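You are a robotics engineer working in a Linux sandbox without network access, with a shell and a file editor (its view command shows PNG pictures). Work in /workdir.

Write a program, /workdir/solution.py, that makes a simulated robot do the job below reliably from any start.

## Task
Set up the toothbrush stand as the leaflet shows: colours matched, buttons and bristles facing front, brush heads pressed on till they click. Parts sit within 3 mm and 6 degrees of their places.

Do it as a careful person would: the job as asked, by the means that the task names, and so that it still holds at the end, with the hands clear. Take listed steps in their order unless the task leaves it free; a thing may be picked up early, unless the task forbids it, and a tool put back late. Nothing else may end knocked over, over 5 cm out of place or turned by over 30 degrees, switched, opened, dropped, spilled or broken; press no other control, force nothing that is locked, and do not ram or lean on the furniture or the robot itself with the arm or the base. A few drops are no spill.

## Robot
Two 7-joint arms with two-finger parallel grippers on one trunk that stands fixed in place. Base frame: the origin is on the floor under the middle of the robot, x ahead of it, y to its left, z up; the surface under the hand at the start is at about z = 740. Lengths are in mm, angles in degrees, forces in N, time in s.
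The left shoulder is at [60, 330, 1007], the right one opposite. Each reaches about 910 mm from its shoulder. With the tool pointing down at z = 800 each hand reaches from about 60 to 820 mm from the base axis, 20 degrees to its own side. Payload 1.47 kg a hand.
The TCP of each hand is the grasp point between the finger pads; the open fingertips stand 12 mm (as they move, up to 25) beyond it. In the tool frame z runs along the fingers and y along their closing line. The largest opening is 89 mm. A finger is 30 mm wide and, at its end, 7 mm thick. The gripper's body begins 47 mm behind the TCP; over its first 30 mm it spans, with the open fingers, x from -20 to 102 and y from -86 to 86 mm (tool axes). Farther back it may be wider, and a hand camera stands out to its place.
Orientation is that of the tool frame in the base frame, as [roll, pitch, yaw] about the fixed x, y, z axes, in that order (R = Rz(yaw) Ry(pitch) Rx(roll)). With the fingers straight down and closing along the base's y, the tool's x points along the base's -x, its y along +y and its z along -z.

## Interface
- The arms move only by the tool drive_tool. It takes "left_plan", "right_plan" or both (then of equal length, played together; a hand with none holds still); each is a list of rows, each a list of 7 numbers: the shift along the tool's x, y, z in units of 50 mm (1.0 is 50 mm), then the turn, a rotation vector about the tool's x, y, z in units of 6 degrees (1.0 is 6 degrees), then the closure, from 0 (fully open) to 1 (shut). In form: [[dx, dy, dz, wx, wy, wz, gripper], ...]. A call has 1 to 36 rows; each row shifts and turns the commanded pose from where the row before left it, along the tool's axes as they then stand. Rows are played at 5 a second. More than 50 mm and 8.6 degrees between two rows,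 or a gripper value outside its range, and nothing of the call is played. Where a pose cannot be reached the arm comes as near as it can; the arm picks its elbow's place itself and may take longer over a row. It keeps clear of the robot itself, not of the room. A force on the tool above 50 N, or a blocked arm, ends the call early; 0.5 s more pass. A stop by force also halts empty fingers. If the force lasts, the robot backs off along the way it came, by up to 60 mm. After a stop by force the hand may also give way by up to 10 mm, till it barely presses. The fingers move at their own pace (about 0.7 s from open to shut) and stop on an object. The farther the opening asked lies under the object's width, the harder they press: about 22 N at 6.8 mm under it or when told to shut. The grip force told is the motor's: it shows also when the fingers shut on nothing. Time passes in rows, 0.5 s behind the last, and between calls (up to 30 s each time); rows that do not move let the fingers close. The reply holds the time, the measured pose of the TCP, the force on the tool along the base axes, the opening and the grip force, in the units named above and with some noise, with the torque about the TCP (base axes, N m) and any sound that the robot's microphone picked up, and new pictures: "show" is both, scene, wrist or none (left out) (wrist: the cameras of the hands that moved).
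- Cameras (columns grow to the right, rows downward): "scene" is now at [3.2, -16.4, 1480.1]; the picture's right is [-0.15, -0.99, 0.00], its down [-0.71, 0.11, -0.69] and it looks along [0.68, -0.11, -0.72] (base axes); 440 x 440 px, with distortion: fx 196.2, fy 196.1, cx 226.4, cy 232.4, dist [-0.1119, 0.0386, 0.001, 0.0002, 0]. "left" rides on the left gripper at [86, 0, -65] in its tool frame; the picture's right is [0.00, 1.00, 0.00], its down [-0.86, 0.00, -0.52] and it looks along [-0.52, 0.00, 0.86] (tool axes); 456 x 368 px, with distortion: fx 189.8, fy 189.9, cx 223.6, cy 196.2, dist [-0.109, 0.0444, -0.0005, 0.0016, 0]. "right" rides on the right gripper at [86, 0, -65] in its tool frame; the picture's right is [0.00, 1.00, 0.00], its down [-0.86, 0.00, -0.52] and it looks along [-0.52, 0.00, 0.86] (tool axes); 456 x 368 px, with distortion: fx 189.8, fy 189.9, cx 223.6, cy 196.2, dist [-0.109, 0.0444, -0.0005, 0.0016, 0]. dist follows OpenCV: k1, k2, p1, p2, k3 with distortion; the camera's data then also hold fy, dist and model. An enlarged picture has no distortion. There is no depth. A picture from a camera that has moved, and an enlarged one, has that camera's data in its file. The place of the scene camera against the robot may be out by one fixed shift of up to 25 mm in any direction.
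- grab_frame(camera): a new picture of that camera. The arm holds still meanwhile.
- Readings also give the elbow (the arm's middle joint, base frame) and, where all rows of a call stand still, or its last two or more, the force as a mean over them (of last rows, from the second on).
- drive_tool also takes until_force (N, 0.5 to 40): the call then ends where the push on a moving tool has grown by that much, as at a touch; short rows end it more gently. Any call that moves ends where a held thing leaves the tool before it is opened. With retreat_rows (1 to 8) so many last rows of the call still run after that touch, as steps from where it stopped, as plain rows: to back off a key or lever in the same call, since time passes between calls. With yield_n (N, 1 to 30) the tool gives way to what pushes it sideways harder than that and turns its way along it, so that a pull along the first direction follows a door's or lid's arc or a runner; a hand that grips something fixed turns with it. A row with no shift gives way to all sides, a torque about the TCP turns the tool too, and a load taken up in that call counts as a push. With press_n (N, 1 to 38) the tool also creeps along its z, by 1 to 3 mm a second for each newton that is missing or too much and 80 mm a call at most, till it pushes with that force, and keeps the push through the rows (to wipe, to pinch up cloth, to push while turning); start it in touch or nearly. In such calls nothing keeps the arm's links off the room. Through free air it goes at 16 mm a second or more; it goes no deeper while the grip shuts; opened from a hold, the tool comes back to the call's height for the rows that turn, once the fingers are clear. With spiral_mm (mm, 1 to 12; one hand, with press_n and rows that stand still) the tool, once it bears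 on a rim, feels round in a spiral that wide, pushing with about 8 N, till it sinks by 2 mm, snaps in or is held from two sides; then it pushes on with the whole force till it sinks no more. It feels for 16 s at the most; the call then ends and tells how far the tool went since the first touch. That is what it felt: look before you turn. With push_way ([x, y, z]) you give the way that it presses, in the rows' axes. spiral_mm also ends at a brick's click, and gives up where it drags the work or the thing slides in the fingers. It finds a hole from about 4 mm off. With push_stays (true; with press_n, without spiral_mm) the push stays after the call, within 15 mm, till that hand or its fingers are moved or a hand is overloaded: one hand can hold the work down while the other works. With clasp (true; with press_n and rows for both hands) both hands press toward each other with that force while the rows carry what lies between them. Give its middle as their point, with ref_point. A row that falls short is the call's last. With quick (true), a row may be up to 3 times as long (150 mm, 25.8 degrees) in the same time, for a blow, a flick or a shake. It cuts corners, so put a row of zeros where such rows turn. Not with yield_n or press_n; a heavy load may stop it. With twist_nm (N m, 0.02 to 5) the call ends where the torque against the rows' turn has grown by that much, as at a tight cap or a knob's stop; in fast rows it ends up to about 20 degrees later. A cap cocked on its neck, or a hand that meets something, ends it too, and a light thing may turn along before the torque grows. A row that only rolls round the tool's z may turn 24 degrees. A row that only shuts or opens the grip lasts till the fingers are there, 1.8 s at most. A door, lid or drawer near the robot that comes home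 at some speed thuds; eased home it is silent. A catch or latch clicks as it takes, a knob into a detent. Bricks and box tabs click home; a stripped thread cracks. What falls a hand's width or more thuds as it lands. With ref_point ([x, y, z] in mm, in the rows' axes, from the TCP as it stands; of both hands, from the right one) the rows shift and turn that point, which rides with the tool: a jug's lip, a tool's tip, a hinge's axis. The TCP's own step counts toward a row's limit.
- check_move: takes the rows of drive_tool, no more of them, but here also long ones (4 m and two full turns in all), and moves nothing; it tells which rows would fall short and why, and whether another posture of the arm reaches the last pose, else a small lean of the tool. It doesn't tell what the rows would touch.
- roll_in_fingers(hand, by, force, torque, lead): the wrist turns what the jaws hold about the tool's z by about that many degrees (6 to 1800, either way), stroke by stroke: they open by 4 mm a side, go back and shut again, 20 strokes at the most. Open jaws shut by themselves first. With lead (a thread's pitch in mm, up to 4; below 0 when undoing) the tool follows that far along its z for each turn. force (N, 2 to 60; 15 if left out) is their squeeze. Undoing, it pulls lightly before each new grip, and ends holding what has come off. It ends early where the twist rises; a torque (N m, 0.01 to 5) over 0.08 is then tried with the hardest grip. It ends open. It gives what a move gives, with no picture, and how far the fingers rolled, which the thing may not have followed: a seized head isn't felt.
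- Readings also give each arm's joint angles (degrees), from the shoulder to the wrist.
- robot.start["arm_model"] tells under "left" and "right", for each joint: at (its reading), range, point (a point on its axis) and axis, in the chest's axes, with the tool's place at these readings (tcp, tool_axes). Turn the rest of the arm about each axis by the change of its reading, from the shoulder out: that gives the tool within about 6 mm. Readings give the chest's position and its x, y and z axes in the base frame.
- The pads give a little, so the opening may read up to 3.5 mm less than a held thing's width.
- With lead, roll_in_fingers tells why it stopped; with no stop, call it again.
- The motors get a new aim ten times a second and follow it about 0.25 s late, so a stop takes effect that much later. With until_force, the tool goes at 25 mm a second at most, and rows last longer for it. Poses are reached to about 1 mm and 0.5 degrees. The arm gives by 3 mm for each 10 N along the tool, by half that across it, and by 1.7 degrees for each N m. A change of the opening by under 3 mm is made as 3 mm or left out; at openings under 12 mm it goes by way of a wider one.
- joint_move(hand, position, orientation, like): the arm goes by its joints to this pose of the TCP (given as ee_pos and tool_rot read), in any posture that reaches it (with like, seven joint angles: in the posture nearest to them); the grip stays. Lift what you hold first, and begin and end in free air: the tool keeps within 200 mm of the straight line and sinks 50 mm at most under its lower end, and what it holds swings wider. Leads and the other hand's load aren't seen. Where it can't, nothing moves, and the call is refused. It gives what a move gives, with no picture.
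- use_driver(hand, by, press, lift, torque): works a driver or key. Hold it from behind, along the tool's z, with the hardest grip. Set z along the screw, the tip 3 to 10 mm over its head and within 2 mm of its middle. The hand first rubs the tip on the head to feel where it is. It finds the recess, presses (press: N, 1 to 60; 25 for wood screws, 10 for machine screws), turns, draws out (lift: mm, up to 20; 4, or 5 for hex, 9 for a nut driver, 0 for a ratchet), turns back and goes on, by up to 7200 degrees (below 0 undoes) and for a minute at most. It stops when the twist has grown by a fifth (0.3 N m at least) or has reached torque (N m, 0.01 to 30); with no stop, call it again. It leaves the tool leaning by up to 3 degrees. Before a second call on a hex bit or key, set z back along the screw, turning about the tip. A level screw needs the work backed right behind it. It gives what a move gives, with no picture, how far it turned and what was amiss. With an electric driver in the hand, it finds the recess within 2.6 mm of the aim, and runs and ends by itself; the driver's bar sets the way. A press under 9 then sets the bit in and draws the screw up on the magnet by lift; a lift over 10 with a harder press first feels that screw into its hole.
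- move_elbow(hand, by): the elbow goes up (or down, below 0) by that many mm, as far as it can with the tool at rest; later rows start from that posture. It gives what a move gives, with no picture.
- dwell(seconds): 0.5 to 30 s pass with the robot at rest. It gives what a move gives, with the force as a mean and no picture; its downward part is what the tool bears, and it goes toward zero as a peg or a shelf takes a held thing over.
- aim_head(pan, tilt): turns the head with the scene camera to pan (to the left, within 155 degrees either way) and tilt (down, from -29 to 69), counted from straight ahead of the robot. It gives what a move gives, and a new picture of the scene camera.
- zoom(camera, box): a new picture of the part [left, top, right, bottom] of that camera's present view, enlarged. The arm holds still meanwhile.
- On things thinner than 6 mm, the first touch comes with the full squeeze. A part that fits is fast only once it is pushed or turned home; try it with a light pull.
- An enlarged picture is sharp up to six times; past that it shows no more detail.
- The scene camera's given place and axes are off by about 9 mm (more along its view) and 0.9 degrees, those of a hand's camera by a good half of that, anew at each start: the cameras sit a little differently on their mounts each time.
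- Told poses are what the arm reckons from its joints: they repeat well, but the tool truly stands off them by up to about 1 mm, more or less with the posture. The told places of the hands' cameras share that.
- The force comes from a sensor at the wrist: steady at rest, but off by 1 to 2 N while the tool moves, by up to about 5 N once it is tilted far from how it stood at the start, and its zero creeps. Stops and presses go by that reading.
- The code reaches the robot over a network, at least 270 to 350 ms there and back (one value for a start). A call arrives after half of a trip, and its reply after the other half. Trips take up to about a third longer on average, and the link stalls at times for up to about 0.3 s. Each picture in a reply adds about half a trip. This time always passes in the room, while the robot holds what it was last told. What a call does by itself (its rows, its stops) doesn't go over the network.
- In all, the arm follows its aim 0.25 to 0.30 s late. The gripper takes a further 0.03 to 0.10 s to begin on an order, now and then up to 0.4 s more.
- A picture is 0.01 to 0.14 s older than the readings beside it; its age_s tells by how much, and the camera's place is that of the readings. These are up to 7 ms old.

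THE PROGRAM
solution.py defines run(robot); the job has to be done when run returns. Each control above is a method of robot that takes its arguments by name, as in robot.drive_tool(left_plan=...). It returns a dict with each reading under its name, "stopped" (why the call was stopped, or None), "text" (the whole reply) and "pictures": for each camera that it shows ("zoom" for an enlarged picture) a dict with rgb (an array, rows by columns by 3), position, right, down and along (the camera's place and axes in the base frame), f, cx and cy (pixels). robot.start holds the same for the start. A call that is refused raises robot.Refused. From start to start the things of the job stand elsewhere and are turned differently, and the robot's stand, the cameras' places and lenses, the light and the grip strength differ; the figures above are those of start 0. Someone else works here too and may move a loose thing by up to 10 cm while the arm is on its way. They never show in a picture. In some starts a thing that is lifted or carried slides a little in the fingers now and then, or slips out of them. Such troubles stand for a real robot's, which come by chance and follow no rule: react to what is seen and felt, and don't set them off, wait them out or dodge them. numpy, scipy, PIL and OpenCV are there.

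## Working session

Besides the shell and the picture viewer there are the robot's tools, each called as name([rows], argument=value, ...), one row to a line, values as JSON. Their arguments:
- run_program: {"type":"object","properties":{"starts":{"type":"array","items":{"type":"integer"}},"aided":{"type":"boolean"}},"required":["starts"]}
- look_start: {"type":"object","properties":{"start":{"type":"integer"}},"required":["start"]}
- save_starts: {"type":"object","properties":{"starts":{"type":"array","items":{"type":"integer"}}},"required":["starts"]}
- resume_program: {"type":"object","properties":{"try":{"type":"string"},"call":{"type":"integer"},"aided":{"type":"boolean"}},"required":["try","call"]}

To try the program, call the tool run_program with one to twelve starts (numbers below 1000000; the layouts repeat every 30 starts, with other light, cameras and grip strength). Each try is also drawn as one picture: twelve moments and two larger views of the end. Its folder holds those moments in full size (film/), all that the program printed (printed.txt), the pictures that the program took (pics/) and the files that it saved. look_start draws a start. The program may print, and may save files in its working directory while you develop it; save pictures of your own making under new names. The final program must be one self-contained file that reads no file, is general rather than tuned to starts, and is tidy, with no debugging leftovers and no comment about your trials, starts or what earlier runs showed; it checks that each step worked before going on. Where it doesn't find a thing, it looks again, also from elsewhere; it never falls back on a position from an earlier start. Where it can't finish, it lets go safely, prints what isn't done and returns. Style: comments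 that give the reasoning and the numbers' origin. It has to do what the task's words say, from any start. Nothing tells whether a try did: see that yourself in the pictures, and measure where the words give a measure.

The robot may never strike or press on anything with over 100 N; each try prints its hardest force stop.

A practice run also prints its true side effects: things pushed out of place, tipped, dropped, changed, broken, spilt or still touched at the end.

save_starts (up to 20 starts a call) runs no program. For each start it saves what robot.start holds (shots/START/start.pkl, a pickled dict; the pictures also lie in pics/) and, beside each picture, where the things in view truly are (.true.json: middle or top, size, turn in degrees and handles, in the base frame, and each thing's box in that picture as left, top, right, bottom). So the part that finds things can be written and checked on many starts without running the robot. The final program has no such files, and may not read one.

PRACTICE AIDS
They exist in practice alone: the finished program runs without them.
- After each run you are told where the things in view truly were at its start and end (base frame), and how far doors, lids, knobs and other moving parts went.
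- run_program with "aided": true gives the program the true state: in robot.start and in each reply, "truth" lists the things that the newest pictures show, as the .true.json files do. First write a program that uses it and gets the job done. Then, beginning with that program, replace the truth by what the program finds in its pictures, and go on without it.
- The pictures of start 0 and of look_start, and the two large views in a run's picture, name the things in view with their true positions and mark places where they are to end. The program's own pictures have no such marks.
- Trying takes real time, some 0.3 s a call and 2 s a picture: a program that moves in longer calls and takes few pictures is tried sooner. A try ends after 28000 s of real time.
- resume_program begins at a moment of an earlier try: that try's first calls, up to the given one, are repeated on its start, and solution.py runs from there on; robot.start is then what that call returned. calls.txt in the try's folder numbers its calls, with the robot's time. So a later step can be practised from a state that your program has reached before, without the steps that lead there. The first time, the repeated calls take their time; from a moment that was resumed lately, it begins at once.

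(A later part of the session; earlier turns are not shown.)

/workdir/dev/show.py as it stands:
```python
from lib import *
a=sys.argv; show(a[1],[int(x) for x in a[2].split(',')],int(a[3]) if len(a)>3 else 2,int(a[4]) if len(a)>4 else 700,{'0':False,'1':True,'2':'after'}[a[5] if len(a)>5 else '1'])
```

```bash
cd /workdir/dev; export OMP_NUM_THREADS=1; sed -i "s|        if k=='Hood': line.append.*|        if (k!='Hood' and x['tilt']>2) or abs(yaw)>3.5: line.append('%s %s/%.0f'%(p.name,x['tilt'],yaw))|" ends.py; python3 ends.py 019,020,021,022,023,024 | head -1; grep -h VERDICT ../runs/02[0-4]_start*/log.txt | cut -c1-150 | sort | uniq -c
```

```text
019_start1  | 019_start4  | 019_start6  | 019_start7  | 019_start8  | 019_start9  | 020_start1 pink name ring 180/0 | 020_start10  | 020_start14  | 020_start2  | 020_start3  | 021_start5 paste tube 0/9 | 023_start11  | 023_start35  | 023_start4 pink name ring 180/0 | 023_start42  | 023_start7  | 023_start9  | 024_start31  | 024_start33  | 024_start38 green name ring 180/0 | 024_start40  | 024_start43  | 024_start44 pink name ring 180/0 | 024_start60  | 024_start62  | 024_start67 blue name ring 180/0 | 
     14 VERDICT OK
      1 VERDICT blue handle [  0. -72.   0.] yaw 1 tilt 0; pink name ring [1. 0. 0.] yaw 0 tilt 180; blue name ring [  1. -72.   1.] yaw 0 tilt 180; green han
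      1 VERDICT blue handle's brush head [  0. -72.   0.] yaw -0 tilt 0; blue hood [  0. -73.   1.] yaw 2 tilt 1
      1 VERDICT blue handle's brush head [12. 20.  7.] yaw -64 tilt 39; blue hood [  0. -72.   0.] yaw -0 tilt 4
      1 VERDICT blue name ring [  0. -72.   1.] yaw 0 tilt 0; blue handle's brush head [  0. -72.   0.] yaw -1 tilt 0; blue hood [  0. -73.   1.] yaw -1 tilt 
      1 VERDICT blue name ring [  1. -72.   1.] yaw 0 tilt 0; green handle's brush head [  19.  282. -154.] yaw -0 tilt 0; pink handle's brush head [  19.  21
      1 VERDICT blue name ring [  1. -73.   1.] yaw 0 tilt 0; blue handle's brush head [ -0. -72.   0.] yaw 0 tilt 0; green hood [ 0. 71.  0.] yaw 1 tilt 2; b
      1 VERDICT blue name ring [-0.  0.  1.] yaw 0 tilt 180
      1 VERDICT green hood [-0.  0. -1.] yaw 1 tilt 5
      1 VERDICT green name ring [  1. 144.  -1.] yaw 0 tilt 0; pink name ring [ 1. 72. -1.] yaw 0 tilt 0
      1 VERDICT green name ring [ 0.  1. -0.] yaw 0 tilt 180
      1 VERDICT green name ring [-1. 72.  0.] yaw 0 tilt 0; green handle's brush head [-1. 72. -0.] yaw 0 tilt 0; green hood [ 0. 71.  0.] yaw 0 tilt 1
      1 VERDICT paste tube [ 0. -0.  0.] yaw 9 tilt 0
      1 VERDICT pink handle [  0. -72.  -0.] yaw -0 tilt 0; pink name ring [  0. -72.  -1.] yaw 0 tilt 0; pink handle's brush head [  0. -72.  -0.] yaw -0 til
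      1 VERDICT pink name ring [-0.  0.  0.] yaw 0 tilt 180
      1 VERDICT pink name ring [-0.  0. -0.] yaw 0 tilt 180
      1 VERDICT sand timer [-23.  10. -13.] yaw 0 tilt 90
```

```bash
cd /workdir/runs; grep -n "paste tube" 021_start5/log.txt | cut -c1-210 | tail -32; echo; grep -n "pink name ring\|thud\|DELIB\|left the tool" 020_start1/log.txt | cut -c1-200 | head -30
```

```text
1570:> review paste tube
1571:  > check paste tube
1577:    > confirm paste tube
1580:    > at_home paste tube
1582:  > at_home paste tube
1714:VERDICT paste tube [ 0. -0.  0.] yaw 9 tilt 0

56:  > seek pink name ring
171:  PRINT paste tube: the held thing left the tool
382:  PRINT beaker: the held thing left the tool
694:> install pink name ring
695:  > at_home pink name ring
697:  > plan pink name ring
699:  > approach left pink name ring
706:    > confirm pink name ring
709:    > ground pink name ring
712:  > pick left pink name ring
717:  DEV DROP pink name ring row 15 of 33
719:  PRINT pink name ring: the held thing left the tool
724:  > find pink name ring
733:      > seek pink name ring
735:  > close_look pink name ring
740:    > seek pink name ring
742:    > seek pink name ring
744:    > seek pink name ring
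746:    > confirm pink name ring
749:  > at_home pink name ring
751:  > plan pink name ring
754:  > approach left pink name ring
761:    > confirm pink name ring
765:  PRINT pink name ring: it is no longer where it was
769:  > find pink name ring
778:      > seek pink name ring
780:  > close_look pink name ring
785:    > seek pink name ring
787:    > seek pink name ring
789:    > seek pink name ring
```

```bash
cd /workdir/runs; sed -n 1568,1584p 021_start5/log.txt | cut -c1-230; head -30 021_start5/log.txt | cut -c1-160; grep -n "^> \|PRINT" 021_start5/log.txt | head -50 | cut -c1-120
```

```text
  > at_home drip pan
  < at_home True off seat [ 0.19  0.52 -0.2  -0.    0.   -0.06] | off home [ 0.19  0.52 -0.2  -0.    0.   -0.06] 
> review paste tube
  > check paste tube
    > straighten left
      # 823 t 1699.5 drive l 18  [ 348.   451.2 1079.1] F [-0.3  0.   0.1] w 30.5  
      # 824 t 1704.2 joint l 0  [ 350.3  450.3 1079.8] F [-0.2  0.  -0.1] w 30.5  
    # 826 t 1708.1 drive l 12  [574.9 147.  965.4] F [-0.4  0.2 -0.6] w 30.5  
    view 108 call 827
    > confirm paste tube
      fit [0.02 0.15 2.48 0.01 0.02 1.06] 0.96
    < confirm True pose [591.11 150.34 765.48   0.01   0.02   1.19] yaw 1.2 f0.96 mine-true [ 1.14 -0.67  1.98] dyaw -7.8 tilt 0 
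    > at_home paste tube
    < at_home True off seat [0.02 0.15 2.48 0.01 0.02 1.12] | off home [0.02 0.15 2.48 0.01 0.02 1.12] 
  > at_home paste tube
  < at_home True off seat [0.02 0.15 2.48 0.01 0.02 1.12] | off home [0.02 0.15 2.48 0.01 0.02 1.12] 
> review sand timer
> install pink handle
  > rescue pink handle
    > plan_shift pink handle 60 12 True
      > plan pink handle
    > plan_shift pink handle 60 12 False
      > plan pink handle
    > plan_shift pink handle 35 12 False
      > plan pink handle
    > plan_shift pink handle 10 12 False
      > plan pink handle
    > plan_shift pink handle 101 12 False
      > plan pink handle
    > plan_shift pink handle 60 6 False
      > plan pink handle
    > plan_shift pink handle 35 6 False
      > plan pink handle
    > plan_shift pink handle 10 6 False
      > plan pink handle
    > plan_shift pink handle 101 6 False
      > plan pink handle
    > shove pink handle
      > plan pink handle
      < plan (left,[-13.62 -18.49 -21.99 -78.91  51.79 -52.41],[ 533.31  193.98  754.11 -123.12   -8.2   122.81])  cpu 1.2
      > approach left pink handle
        # 262 t 506.1 drive l 24  [623.6 212.3 813.5] F [-0.1 -0.1  0.6] w 0.0  
        view 0 call 263
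        > confirm pink handle
          fit [-3.24 -5.56 -0.3  -2.59  1.67  0.58] 0.60
        < confirm False pose [ 603.31  194.07  754.11 -123.12   -8.2   122.81] yaw 179.6 f0.00 mine-true [ 1.31 -0.5   0.4 ] dyaw -179.4 tilt 90 
      < approach RAISED Setback('it is no longer where it was')
1:> install pink handle
33:  PRINT pink handle: it is no longer where it was
366:  PRINT pink handle: it is no longer where it was
489:  PRINT pink handle: it is no longer where it was
564:  PRINT pink handle: the fingers met something
994:> install pink name ring
1044:> install blue name ring
1095:> review green handle
1109:> install green handle's brush head
1165:> review pink handle
1179:> install pink handle's brush head
1232:> review blue handle
1246:> install blue handle's brush head
1299:> review green handle
1313:> install green hood
1433:> review pink handle
1447:> install pink hood
1497:> review blue handle
1511:> install blue hood
1559:> review drip pan
1570:> review paste tube
1584:> review sand timer
1595:> review beaker
1606:> review green handle
1620:> review pink handle
1634:> review blue handle
1648:> review green name ring
1649:> review pink name ring
1650:> review blue name ring
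1651:> review green handle's brush head
1652:> review pink handle's brush head
1653:> review blue handle's brush head
1654:> review green hood
1665:> review pink hood
1676:> review blue hood
```

```bash
cd /workdir/runs; grep -n "paste tube" 020_start5/log.txt | cut -c1-230 | head -40
```

```text
35:  > seek paste tube
83:  > seek paste tube
143:> install paste tube
144:  > at_home paste tube
146:  > plan paste tube
149:  > approach left paste tube
156:    > confirm paste tube
159:    > ground paste tube
162:  > pick left paste tube
168:  > insert left paste tube
169:    > aim_at_seat left paste tube
186:    > push_home left paste tube
193:    > confirm paste tube
196:  > at_home paste tube
1384:> review paste tube
1385:  > check paste tube
1388:    > confirm paste tube
1391:    > at_home paste tube
1393:  > at_home paste tube
1749:> review paste tube
1750:  > check paste tube
1753:    > confirm paste tube
1756:    > at_home paste tube
1758:  > at_home paste tube
2114:> review paste tube
2115:  > check paste tube
2118:    > confirm paste tube
2121:    > at_home paste tube
2123:  > at_home paste tube
```

```bash
cd /workdir/dev; export OMP_NUM_THREADS=1; python3 show.py 021_start5 108 1 900 2
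```

```text
(no output)
```

View /workdir/tmp/t.png

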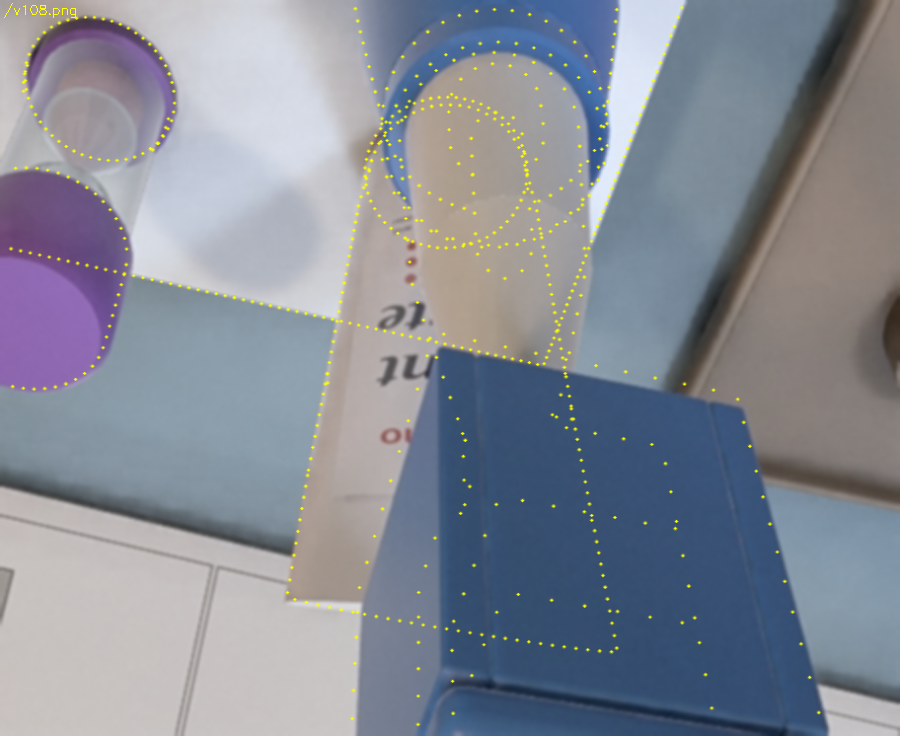

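```bash
cd /workdir/runs; awk '/> install blue handle/{f=1} f&&/> install green name/{exit} f' 024_start67/log.txt | grep -v "^ *#\|fit \[\|> plan\|> confirm\|> seek\|> at_home\|> ground" | cut -c1-200 | head -120
```

```text
> install blue handle
  < at_home False off seat [ 89.93 217.93 -19.22   0.    -0.01 -23.39] | off home [ 89.93 217.93 -19.22   0.    -0.01 -23.39] 
  < plan (left,[ -0.     0.   115.85 177.27  31.26  -0.  ],[477.83 185.2  763.    -0.    -0.     0.3 ])  
  > approach left blue handle
    > all_in_place left
      view 54 call 242
    < all_in_place True  
    view 55 call 245
    < confirm True pose [567.06 403.53 744.72   0.01  -0.01 -23.33] yaw -23.3 f0.92 mine-true [ 1.63 -1.3   0.72] dyaw 1.7 tilt 0 
    < ground None pose [566.55 403.59 744.01   0.01  -0.01 -23.25] yaw -23.2 f0.92 mine-true [ 1.13 -1.25  0.01] dyaw 1.8 tilt 0 
  < approach True  
  > pick left blue handle
  < pick None held [  0.08   0.33 115.15 177.12  30.99  -0.07] 
  DEV DROP blue handle row 13 of 17
  PRINT blue handle: the arm fell short
  > recover
    > put_aside left
      > set_down left
        view 56 call 254
        > in_hand left
        < in_hand False held [  0.08   0.33 115.15 177.12  30.99  -0.07] mine-true [-1.65 -7.54 22.96] dyaw -4.7 tilt 11 
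        > release left
          view 57 call 258
          < confirm False pose [373.32 113.66 740.     0.    -0.     0.25] yaw 0.2 f0.00 mine-true [ 9.87 57.65 63.  ] dyaw -77.8 tilt 90 
        < release RAISED Setback('it did not stay')
      < set_down RAISED Setback('it did not stay')
    < put_aside RAISED Setback('it did not stay')
    PRINT blue handle: it did not stay
  > look_at_stand left
    view 58 call 261
  < look_at_stand v58 [478.73 113.73 781.    -0.    -0.     0.44] 
  > find blue handle
    > survey -90.00 0.74 0
      view 59 call 264
      view 60 call 267
      view 61 call 270
      < seek None pose [373.32 113.66 740.     0.    -0.     0.25] yaw 0.2 f0.00 mine-true [ 9.87 57.65 63.  ] dyaw -77.8 tilt 90 
      < seek None pose [380.47 129.64 753.92  77.79  64.81 -79.4 ] yaw -102.3 f0.67 mine-true [ 1.1  -1.6  -0.11] dyaw 179.7 tilt 90 cpu 1.3
  > close_look blue handle
    view 62 call 273
    view 63 call 277
    view 64 call 280
    < seek None pose [380.47 129.64 753.92  77.79  64.81 -79.4 ] yaw -102.3 f0.00 mine-true [ 1.1  -1.6  -0.11] dyaw 179.7 tilt 90 
    < seek None pose [380.66 129.74 754.06  79.37  61.15 -76.37] yaw -102.3 f0.65 mine-true [ 1.2  -1.48  0.2 ] dyaw 179.7 tilt 90 cpu 1.3
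    < seek None pose [380.66 129.74 754.06  79.37  61.15 -76.37] yaw -102.3 f0.65 mine-true [ 1.2  -1.48  0.2 ] dyaw 179.7 tilt 90 cpu 3.5
    < confirm True pose [380.67 129.74 754.06  79.51  60.84 -76.1 ] yaw -102.3 f0.65 mine-true [ 1.2  -1.48  0.19] dyaw 179.7 tilt 90 
  < close_look None  cpu 5.7
  > rescue blue handle
      < plan (right,[-15.72   0.78  71.2    3.33 134.97  -1.38],[374.08 112.63 740.     0.     0.   -39.51])  
    < plan_shift (right,[-15.72   0.78  71.2    3.33 134.97  -1.38],[374.08 112.63 740.     0.     0.   -39.51],25.86,12)  
    > approach right blue handle
      view 65 call 285
      < confirm True pose [380.51 129.1  757.09  82.03  60.92 -73.41] yaw -102.4 f0.69 mine-true [ 1.27 -2.11  0.04] dyaw 179.6 tilt 90 
      < ground None pose [380.56 129.3  757.15  82.03  60.37 -73.15] yaw -102.4 f0.69 mine-true [ 1.32 -1.92  0.37] dyaw 179.6 tilt 90 
    < approach True  
    > pick right blue handle
    < pick None held [  39.98   -0.08   61.7    -3.53 -134.9     1.4 ] 
    > set_down right
      view 66 call 292
      > in_hand right
      < in_hand True held [  39.09   -0.28   60.83   -3.8  -134.9     1.27] mine-true [-0.07 -0.59  2.  ] dyaw -101.4 tilt 2 
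      > release right
        view 67 call 297
        < confirm True pose [374.58 109.71 740.71  -0.     0.   -38.98] yaw -39.0 f0.71 mine-true [-0.77 -0.01  0.71] dyaw -101.0 tilt 0 
  > close_look blue handle
    view 68 call 301
    view 69 call 304
    < confirm True pose [375.23 109.5  740.09   0.     0.   -43.65] yaw -43.6 f0.70 mine-true [-0.09 -0.2   0.09] dyaw -105.6 tilt 0 
    < confirm True pose [ 375.26  109.49  740.04    0.01    0.01 -118.88] yaw -118.9 f0.68 mine-true [ 0.47 -0.13  0.04] dyaw 179.1 tilt 0 
  < at_home False off seat [-103.5   -75.44  -22.96    0.01    0.01 -119.33] | off home [-103.5   -75.44  -22.96    0.01    0.01 -119.33] 
  < plan (right,[ -1.94   0.71 115.71  29.89 169.49  -2.09],[478.17 185.72 763.    -0.    -0.     0.44])  
  > approach right blue handle
    > all_in_place right
      view 70 call 309
    < all_in_place True  
    view 71 call 312
    < confirm True pose [ 376.53  109.59  741.08    0.01    0.01 -120.21] yaw -120.2 f0.79 mine-true [ 1.75 -0.04  1.08] dyaw 177.8 tilt 0 
    < ground None pose [ 376.01  109.19  740.01    0.02    0.01 -124.4 ] yaw -124.4 f0.79 mine-true [ 1.25 -0.46  0.01] dyaw 173.6 tilt 0 
  < approach True  
  > pick right blue handle
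  < pick None held [  14.71   -0.19  115.81  -29.93 -169.55    1.91] 
  > insert right blue handle
    > aim_at_seat right blue handle
      view 72 call 319
      > in_hand right
      < in_hand True held [  14.71   -0.19  115.81  -29.93 -169.55    1.91] mine-true [-0.33 -1.21 -0.4 ] dyaw 174.0 tilt 0 
    < aim_at_seat [476.05 185.93 879.72  29.33 169.65  -1.87]  
    > push_home right blue handle
    < push_home True  
  > release right
    view 73 call 326
    < confirm True pose [478.1  185.41 762.95   0.13  -0.05  12.67] yaw 12.7 f0.72 mine-true [ 0.62 -0.87 -0.05] dyaw -174.3 tilt 0 
  > check blue handle
    view 74 call 329
    < confirm True pose [478.15 185.34 762.85   0.21  -0.04  15.7 ] yaw 15.7 f0.63 mine-true [ 0.71 -1.07 -0.15] dyaw -171.3 tilt 0 
    < confirm True pose [478.15 185.36 762.85   0.22  -0.04  16.62] yaw 16.6 f0.63 mine-true [ 0.71 -1.07 -0.15] dyaw -170.4 tilt 0 
    < at_home False off seat [-0.02 -0.37 -0.15  0.22 -0.04 16.17] | off home [-0.02 -0.37 -0.15  0.22 -0.04 16.17] 
    view 75 call 332
    < confirm True pose [478.06 185.3  762.85   0.22  -0.09  25.51] yaw 25.5 f0.65 mine-true [ 0.59 -1.2  -0.15] dyaw -161.5 tilt 0 
    < confirm True pose [478.15 185.32 762.71   0.23  -0.09  36.82] yaw 36.8 f0.72 mine-true [ 0.77 -1.27 -0.29] dyaw -150.2 tilt 0 
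    < at_home False off seat [-0.03 -0.4  -0.29  0.23 -0.09 36.38] | off home [-0.03 -0.4  -0.29  0.23 -0.09 36.38] 
  < at_home False off seat [-0.03 -0.4  -0.29  0.23 -0.09 36.38] | off home [-0.03 -0.4  -0.29  0.23 -0.09 36.38] 
  < plan (left,[  0.    -0.   115.85 -31.26 177.27   0.  ],[478.17 185.72 763.    -0.    -0.     0.44])  
  > approach left blue handle
    > all_in_place left
      view 76 call 337
    < all_in_place True  
    view 77 call 340
    < confirm True pose [478.1  185.64 762.33   0.06  -0.    30.09] yaw 30.1 f0.68 mine-true [ 0.73 -0.66 -0.67] dyaw -156.9 tilt 0 
    < ground None pose [478.1  185.64 762.33   0.06  -0.    30.09] yaw 30.1 f0.68 mine-true [ 0.73 -0.66 -0.67] dyaw -156.9 tilt 0 
  < approach True  
  > pick left blue handle
  < pick None held [ -0.1   -0.27 115.44 -30.95 177.25   0.23] 
  > twist left blue handle
  > release left
    view 78 call 348
    < confirm True pose [478.05 185.83 762.23  -0.02  -0.04  -7.64] yaw -7.6 f0.67 mine-true [ 1.55 -1.07 -0.77] dyaw -164.6 tilt 0 
  > check blue handle
    view 79 call 351
    < confirm True pose [478.15 185.65 762.96   0.08  -0.    -8.39] yaw -8.4 f0.65 mine-true [ 1.7  -1.39 -0.04] dyaw -165.4 tilt 0 
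```

```bash
cd /workdir/dev; export OMP_NUM_THREADS=1; python3 show.py 024_start67 68,69,71,74,75,79 3 450 0
```

```text
(no output)
```

View /workdir/tmp/t.png

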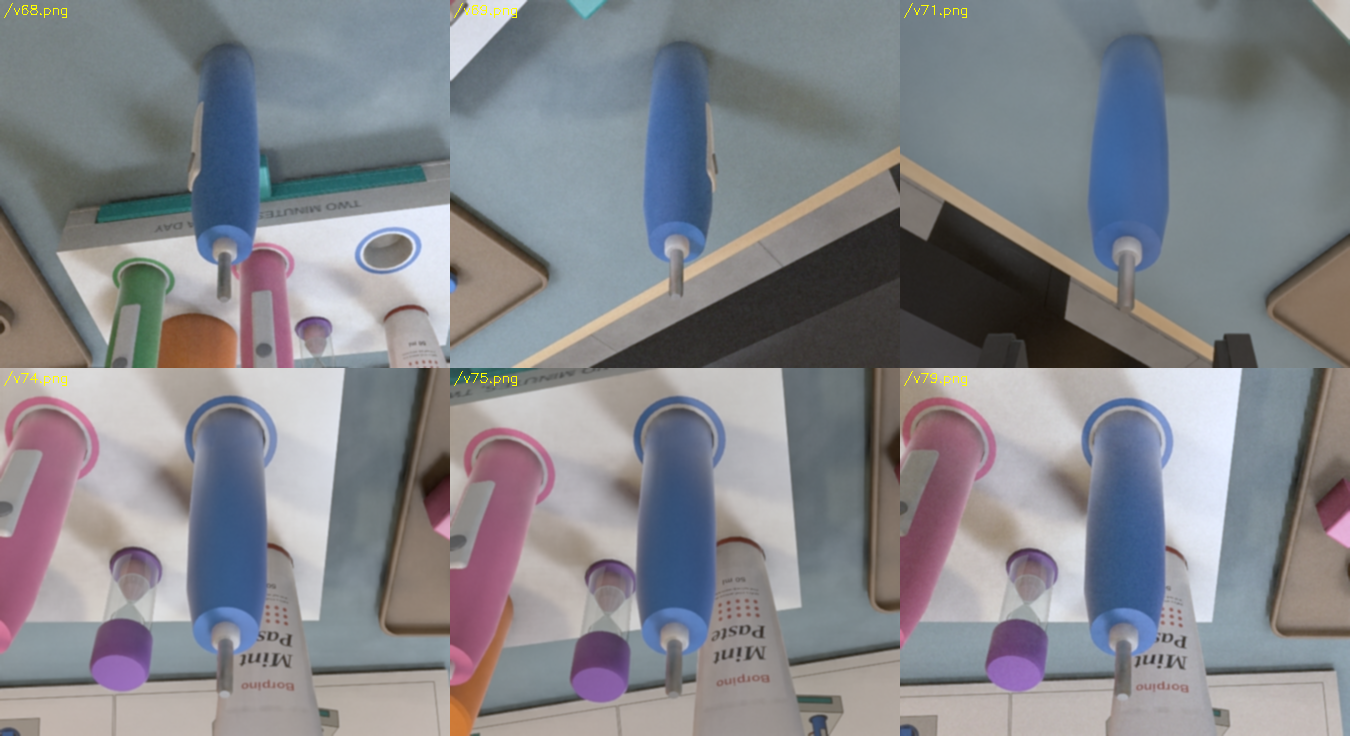

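```bash
cd /workdir/runs; awk '/> install green name ring/{f=1} f' 024_start36/log.txt | grep -n "PRINT\|DEV\|< plan \|STOP\|force\|shove\|look_at_stand v" | cut -c1-190 | sed -n 1,64p
```

```text
5:  < plan (left,[  0.    -0.    25.   127.28 127.28  -0.  ],[525.61  -7.87 893.32  -0.17  -0.06 -46.26])  
22:    # 288 t 508.1 drive l 4 {'until_force': 4} [414.5 354.4 775.6] F [ 0.1 -0.3  0. ] w 33.1  
25:  DEV DROP green name ring row 19 of 30
27:  PRINT green name ring: the held thing left the tool
56:  < plan (left,[ -9.15   0.    29.62   0.   156.    -0.  ],[525.61  -7.87 893.32  -0.18   0.01  -1.26])  cpu 1.9
63:    # 317 t 569.1 drive l 3 {'until_force': 6} [471.1 146.5 791.5] F [ 0.5 -0.9 -0.1] w 32.8  
73:    # 321 t 572.7 drive l 5 {'until_force': 4} [472.1 146.  781. ] F [-0.4 -0.8  0.1] w 32.8 stopped in row 4  
75:  PRINT green name ring: the fingers met something
98:  < plan (left,[ -9.15   0.    29.62  -0.   156.    -0.  ],[525.61  -7.87 893.32  -0.18   0.01  -1.26])  cpu 1.9
105:    # 338 t 609.0 drive l 3 {'until_force': 6} [471.6 147.1 792.6] F [ 0.2 -0.6  0. ] w 32.8  
115:    # 342 t 613.1 drive l 5 {'until_force': 4} [472.2 146.8 774.5] F [ 0.6 -0.6  0. ] w 32.8 stopped in row 5  
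117:  PRINT green name ring: the fingers met something
140:  < plan (left,[ -9.15   0.    29.62  -0.   156.    -0.  ],[525.61  -7.87 893.32  -0.18   0.01  -1.26])  cpu 2.0
147:    # 359 t 649.4 drive l 3 {'until_force': 6} [471.1 146.5 792.4] F [ 0.1 -0.7 -0.3] w 32.8  
157:    # 363 t 653.3 drive l 5 {'until_force': 4} [472.5 147.2 770.3] F [ 0.6 -0.5 -0.1] w 32.8  
160:  PRINT green name ring: the fingers closed on something else
183:  PRINT green name ring: no grip suits both its place and its seat
192:    < plan (left,[-20.15 -31.19  30.49   0.04 150.    -0.01],[482.27 209.05 740.78   0.    -0.     0.  ])  cpu 8.5
193:    > shove green name ring left
196:      # 381 t 703.6 drive l 7 {'until_force': 4} [462.9 113.6 771.1] F [ 0.  -0.2 -0.1] w 0.0  
197:      # 382 t 708.9 drive l 22 {'until_force': 4} [462.8 179.9 771.2] F [ 0.2 -0.5 -0.7] w 0.0  
215:  PRINT green name ring: it is no longer where it was
261:  PRINT green name ring: no grip suits both its place and its seat
270:    < plan (left,[-16.6  -39.76  30.49 -57.95 140.02  15.53],[482.59 208.85 741.04   0.    -0.     0.  ])  cpu 9.5
271:    > shove green name ring left
274:      # 418 t 797.8 drive l 7 {'until_force': 4} [466.6 105.2 770.9] F [ 0.3 -0.2 -0.5] w 0.0  
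275:      # 419 t 803.1 drive l 22 {'until_force': 4} [466.5 169.8 772. ] F [ 0.  -0.4 -0.3] w 0.0  
293:  PRINT green name ring: it is no longer where it was
338:  < plan (left,[   0.      0.     25.   -127.28  127.28    0.  ],[525.54  63.81 893.51  -0.08  -0.05 -44.79])  
374:  < plan (left,[  0.    -0.    25.   127.28 127.28  -0.  ],[525.54  63.81 893.51  -0.08  -0.05 -44.79])  
386:    # 459 t 871.2 drive l 5 {'until_force': 4} [415.1 433.8 775.5] F [ 0.2  0.2 -0.1] w 32.8  
402:      # 467 t 890.8 drive l 29 {'until_force': 3.0} [526.5  64.3 921.4] F [0.  0.  0.5] w 17.6 stopped in row 25  
403:      # 468 t 892.5 drive l 7 {'until_force': 3.0} [526.9  64.2 921.4] F [-0.1  0.2  0.1] w 17.6 stopped in row 4  
417:      # 474 t 904.7 drive l 29 {'until_force': 3.0} [525.7  63.6 917.7] F [ 0.1 -0.1  0. ] w 17.6 stopped in row 28  
433:  < plan (left,[   0.    0.   25. -180.    0.    0.],[525.47 135.67 892.19  -0.05  -0.03 -13.28])  
449:    # 487 t 918.8 drive l 5 {'until_force': 4} [413.8 274.9 775.6] F [-0.1 -0.1 -0.3] w 33.5  
465:      # 495 t 936.5 drive l 29 {'until_force': 3.0} [524.8 136.5 917.8] F [0.3 0.2 0.5] w 17.2 stopped in row 27  
466:      # 496 t 938.1 drive l 5 {'until_force': 3.0} [524.4 136.5 917.8] F [0.5 0.2 0.3] w 17.2 stopped in row 4  
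510:  < plan (left,[  -2.     -0.     72.88 -180.      0.      0.  ],[525.56  63.69 898.68  -0.05  -0.01   0.49])  
526:    # 515 t 968.6 drive l 10 {'until_force': 4} [542.5 354.7 817.5] F [ 0.3  0.2 -0.2] w 24.8  
542:      # 523 t 984.4 drive l 24 {'until_force': 3.0} [524.   64.8 984.1] F [0.1 0.2 0.4] w 10.8 stopped in row 12  
543:      # 524 t 986.3 drive l 15 {'until_force': 3.0} [524.1  64.6 983.7] F [0.1 0.5 0.1] w 10.8 stopped in row 5  
545:        # 525 t 992.8 drive l 35 {'until_force': 14} [524.3  64.7 971.6] F [-0.2  0.   0.8] w 10.8 stopped in row 28  heard: snap
577:  < plan (left,[ -2.    -0.    72.88 180.    -0.    -0.  ],[525.59 135.64 897.75  -0.03  -0.01   1.65])  
593:    # 542 t 1020.4 drive l 10 {'until_force': 4} [542.  435.  816.8] F [ 0.1 -0.2 -0.4] w 24.8  
609:      # 550 t 1036.7 drive l 24 {'until_force': 3.0} [524.5 136.6 983.6] F [0.  0.1 0.2] w 10.8 stopped in row 13  
610:      # 551 t 1038.5 drive l 15 {'until_force': 3.0} [524.4 136.4 983.8] F [ 0.   0.5 -0.1] w 10.8 stopped in row 4  
612:        # 552 t 1045.0 drive l 35 {'until_force': 14} [524.8 136.5 971.3] F [0.  0.2 0.5] w 10.8 stopped in row 28  heard: snap
661:  < plan (left,[ -0.   -0.   38.5  -0.  180.   -0. ],[ 521.33   64.46  947.97   -0.01   -0.33 -179.4 ])  
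677:    # 574 t 1080.8 drive l 7 {'until_force': 4} [489.9 273.5 782.6] F [-0.1  0.3 -0.2] w 32.0  
680:  DEV DROP pink hood row 11 of 25
682:  PRINT pink hood: the held thing left the tool
724:    < plan (left,[  -6.2    22.51   47.52   10.56  121.39 -122.73],[471.31 254.21 752.9   34.11 107.88 106.7 ])  
725:    > shove pink hood left
728:      # 602 t 1136.7 drive l 7 {'until_force': 4} [532.7 318.3 774.6] F [ 0.   0.  -0.2] w 0.0  
729:      # 603 t 1140.4 drive l 14 {'until_force': 4} [503.9 289.7 775. ] F [ 0.1 -0.2  0.3] w 0.0  
751:      < plan (left,[ -0.07 -17.34  13.56 -68.06  68.32  69.8 ],[429.49   4.72 748.71 -86.19 -36.13  35.55])  
764:      # 620 t 1173.8 drive l 8 {'until_force': 4} [488.1 274.7 770.2] F [ 0.1  0.3 -0.2] w 30.8 stopped in row 8  
772:      # 625 t 1183.9 drive l 4 {'until_force': 4} [419.2  15.5 773.6] F [ 0.3 -0.3 -0.2] w 18.9  
773:      # 626 t 1186.5 drive l 12 {'until_force': 2.5} [419.8  15.2 767.3] F [0.1 0.4 0. ] w 18.9 stopped in row 9  
785:      < plan (right,[  -0.16  -18.71   29.7  -105.52  106.41   35.31],[390.64  63.39 740.     0.     0.    16.56])  
798:      # 637 t 1209.1 drive r 8 {'until_force': 4} [408.2  26.  767.8] F [0.8 2.7 0.6] w 31.2  
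806:      # 642 t 1219.4 drive r 4 {'until_force': 4} [395.5  47.5 778.2] F [-0.2 -2.8  1.9] w 19.2  
807:      # 643 t 1222.1 drive r 12 {'until_force': 2.5} [396.3  47.4 771.1] F [-0.7 -2.5  2.2] w 18.9 stopped in row 9  
```

```bash
cd /workdir; cat dev/plansim.py; cat resume.py; cat dev/short.py; cat dev/drop.py
```

```text
from lib import *
KIND={'Pan':'drip pan','Tube':'paste tube','Timer':'sand timer','Beaker':'beaker','Handle':'toothbrush handle','Ring':'name ring','Head':'brush head','Hood':'bristle hood'}
def setup(n):
    job=Job(FakeRobot(n)); T=truth(n)
    hs=sorted([t for t in T if 'toothbrush handle' in t['name']],key=lambda t:t['centre'][1])
    job.stand=shift(round((hs[1]['centre'][0]-(0 if n<3 else 88.6-0)-(98 if n<3 else 0)-26.4)/50)*50+26.4,round((hs[1]['centre'][1]-255)/50)*50-35.6,781)
    used=set()
    for p in job.parts:
        ts=sorted([t for t in T if KIND[type(p).__name__] in t['name'] and id(t) not in used],key=lambda t:t['centre'][1])
        t=ts[0]; used.add(id(t))
        R=turn(z=t['yaw']+90); c=np.array(t['centre'])-carry(R,p.middle)
        p.pose=placed_at(R,c); p.sure=p.faced=True
    for a in job.arms: a.can_follow=lambda *g:True; a.joints[2]=0; a.tool=a.aim=a.park.copy()
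    job.make_way=lambda arm:None
    return job
if __name__=='__main__':
  for n in map(int,sys.argv[1].split(',')):
    job=setup(n); out=[]
    for p in job.parts:
        c=job.plan_home(p)
        if c is None: out.append(p.name+' NONE')
        else:
            arm,g,goal=c; pick=p.pose@g; place=goal@g
            tilt=180-lean_of(pick); tilt*=np.sign(pick[2,0])*-1 if tilt>1 else 1
            out.append('%s:%s y%d/%d t%d s%d/%d r%d/%d'%(p.name[0]+p.name.split()[-1][:4],arm.side[0],yaw_of(pick),yaw_of(place),round(tilt),arm.stretch(placed_at(pick,(*pick[:2,3],945))),arm.stretch(shift(z=35)@place),arm.roll(pick),arm.roll(place)))
            if len(sys.argv)>2:
                arm.aim=pick; arm.load=p; arm.held=inverse(g); arm.opening=p.width; p.sure=False; t0=time.time()
                r=job.route(arm,shift(*-(p.travel+GAP)*job.way(p))@place,low=True)
                out[-1]=out[-1].split()[0]+' %.1fs '%(time.time()-t0)+'>'.join('%d,%d,%d'%(*(q[:2,3]-job.stand[:2,3]),job.lowest(p.pieces,q@arm.held)-740) for q in r[:-1])+'\n'
                arm.load=None; p.sure=True; arm.aim=arm.park
            p.pose=goal
        p.done=True
    print(n,job.stand[:2,3],' | '.join(out))
"""resume.py RUN 'part name' [extra dev files]: builds a solution.py that resumes at that part; prints the call number"""
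import sys,pickle,base64,subprocess,glob
d=pickle.load(open(glob.glob(f'/workdir/runs/{sys.argv[1]}*/rec.pkl')[0],'rb'))
key,_,k=sys.argv[2].partition('#')
name,n,st,ex=[s for s in d['states'] if key in s[0]][int(k or 0)]
open('/workdir/dev/_resume.py','w').write(f'''
import base64 as _b64
_ST,_EX=_pickle.loads(_b64.b64decode({base64.b64encode(pickle.dumps((st,ex)))!r}))
_arminit=Arm.__init__
def _ainit(self,robot,side):
    robot.start.setdefault('pictures',{{}})[side]=dict(_EX[int(side=='left')][1],rgb=np.zeros((368,456,3))); _arminit(self,robot,side)
Arm.__init__=_ainit
def _prepare(self):
    self.stand=_ST['stand']; _G['n']={n}
    for p,s in zip(self.parts,_ST['parts']): p.pose,p.sure,p.faced,p.done,p.upset,p.found,p.latched=(*s,1.0,False)[:7]
    for a,s,e in zip(self.arms,_ST['arms'],_EX):
        a.mount,a.bias,l,a.held,a.tool,a.aim,a.opening=s[:7]; a.closure=e[0]; a.centring=s[7]; a.offset,a.white=s[8:10]
Job.prepare=_prepare
''')
subprocess.run(['python3','/workdir/build.py','dev/rec.py','dev/_resume.py']+sys.argv[3:]); print(name,'call',n)
_G['calls']=400
_G['calls']=1400; _G['max']=36
_oldtravel=Job.travel
def _travel(self,arm,goal):
    p=arm.load
    if p and not hasattr(p,'tested'):
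        p.tested=True
        rng=np.random.default_rng([int(abs(self.robot.start['right_ee_pos'][0])*10),self.parts.index(p),_SEED])
        if rng.random()<_RATES[type(p).__name__] and _G.get('drops',0)<_MOST:
            _G['drops']=_G.get('drops',0)+1; _G['drop']=int(rng.integers(2,7) if rng.random()<.7 else rng.integers(7,20))
    try: return _oldtravel(self,arm,goal)
    finally: _G['drop']=None
Job.travel=_travel
_olddrive=Arm.drive
def _drive(self,rows,**o):
    k=_G.get('drop')
    if k is not None and self.load and len(rows)>3:
        k=min(k,len(rows)-4); _G['drop']=None; L('DEV DROP',self.load.name,'row',k,'of',len(rows))
        rows=[list(r) for r in rows[:k+3]]
        for r in rows[k:k+2]: r[6]=max(0,1-(self.opening+8)/FULL_OPENING)
        rows+=[[0.0]*6+[1.0]]*4
    return _olddrive(self,rows,**o)
Arm.drive=_drive
_SEED=3; _MOST=4
_RATES=dict(Pan=.3,Tube=.35,Timer=.3,Beaker=.3,Handle=.15,Ring=.2,Head=.25,Hood=.25)
```

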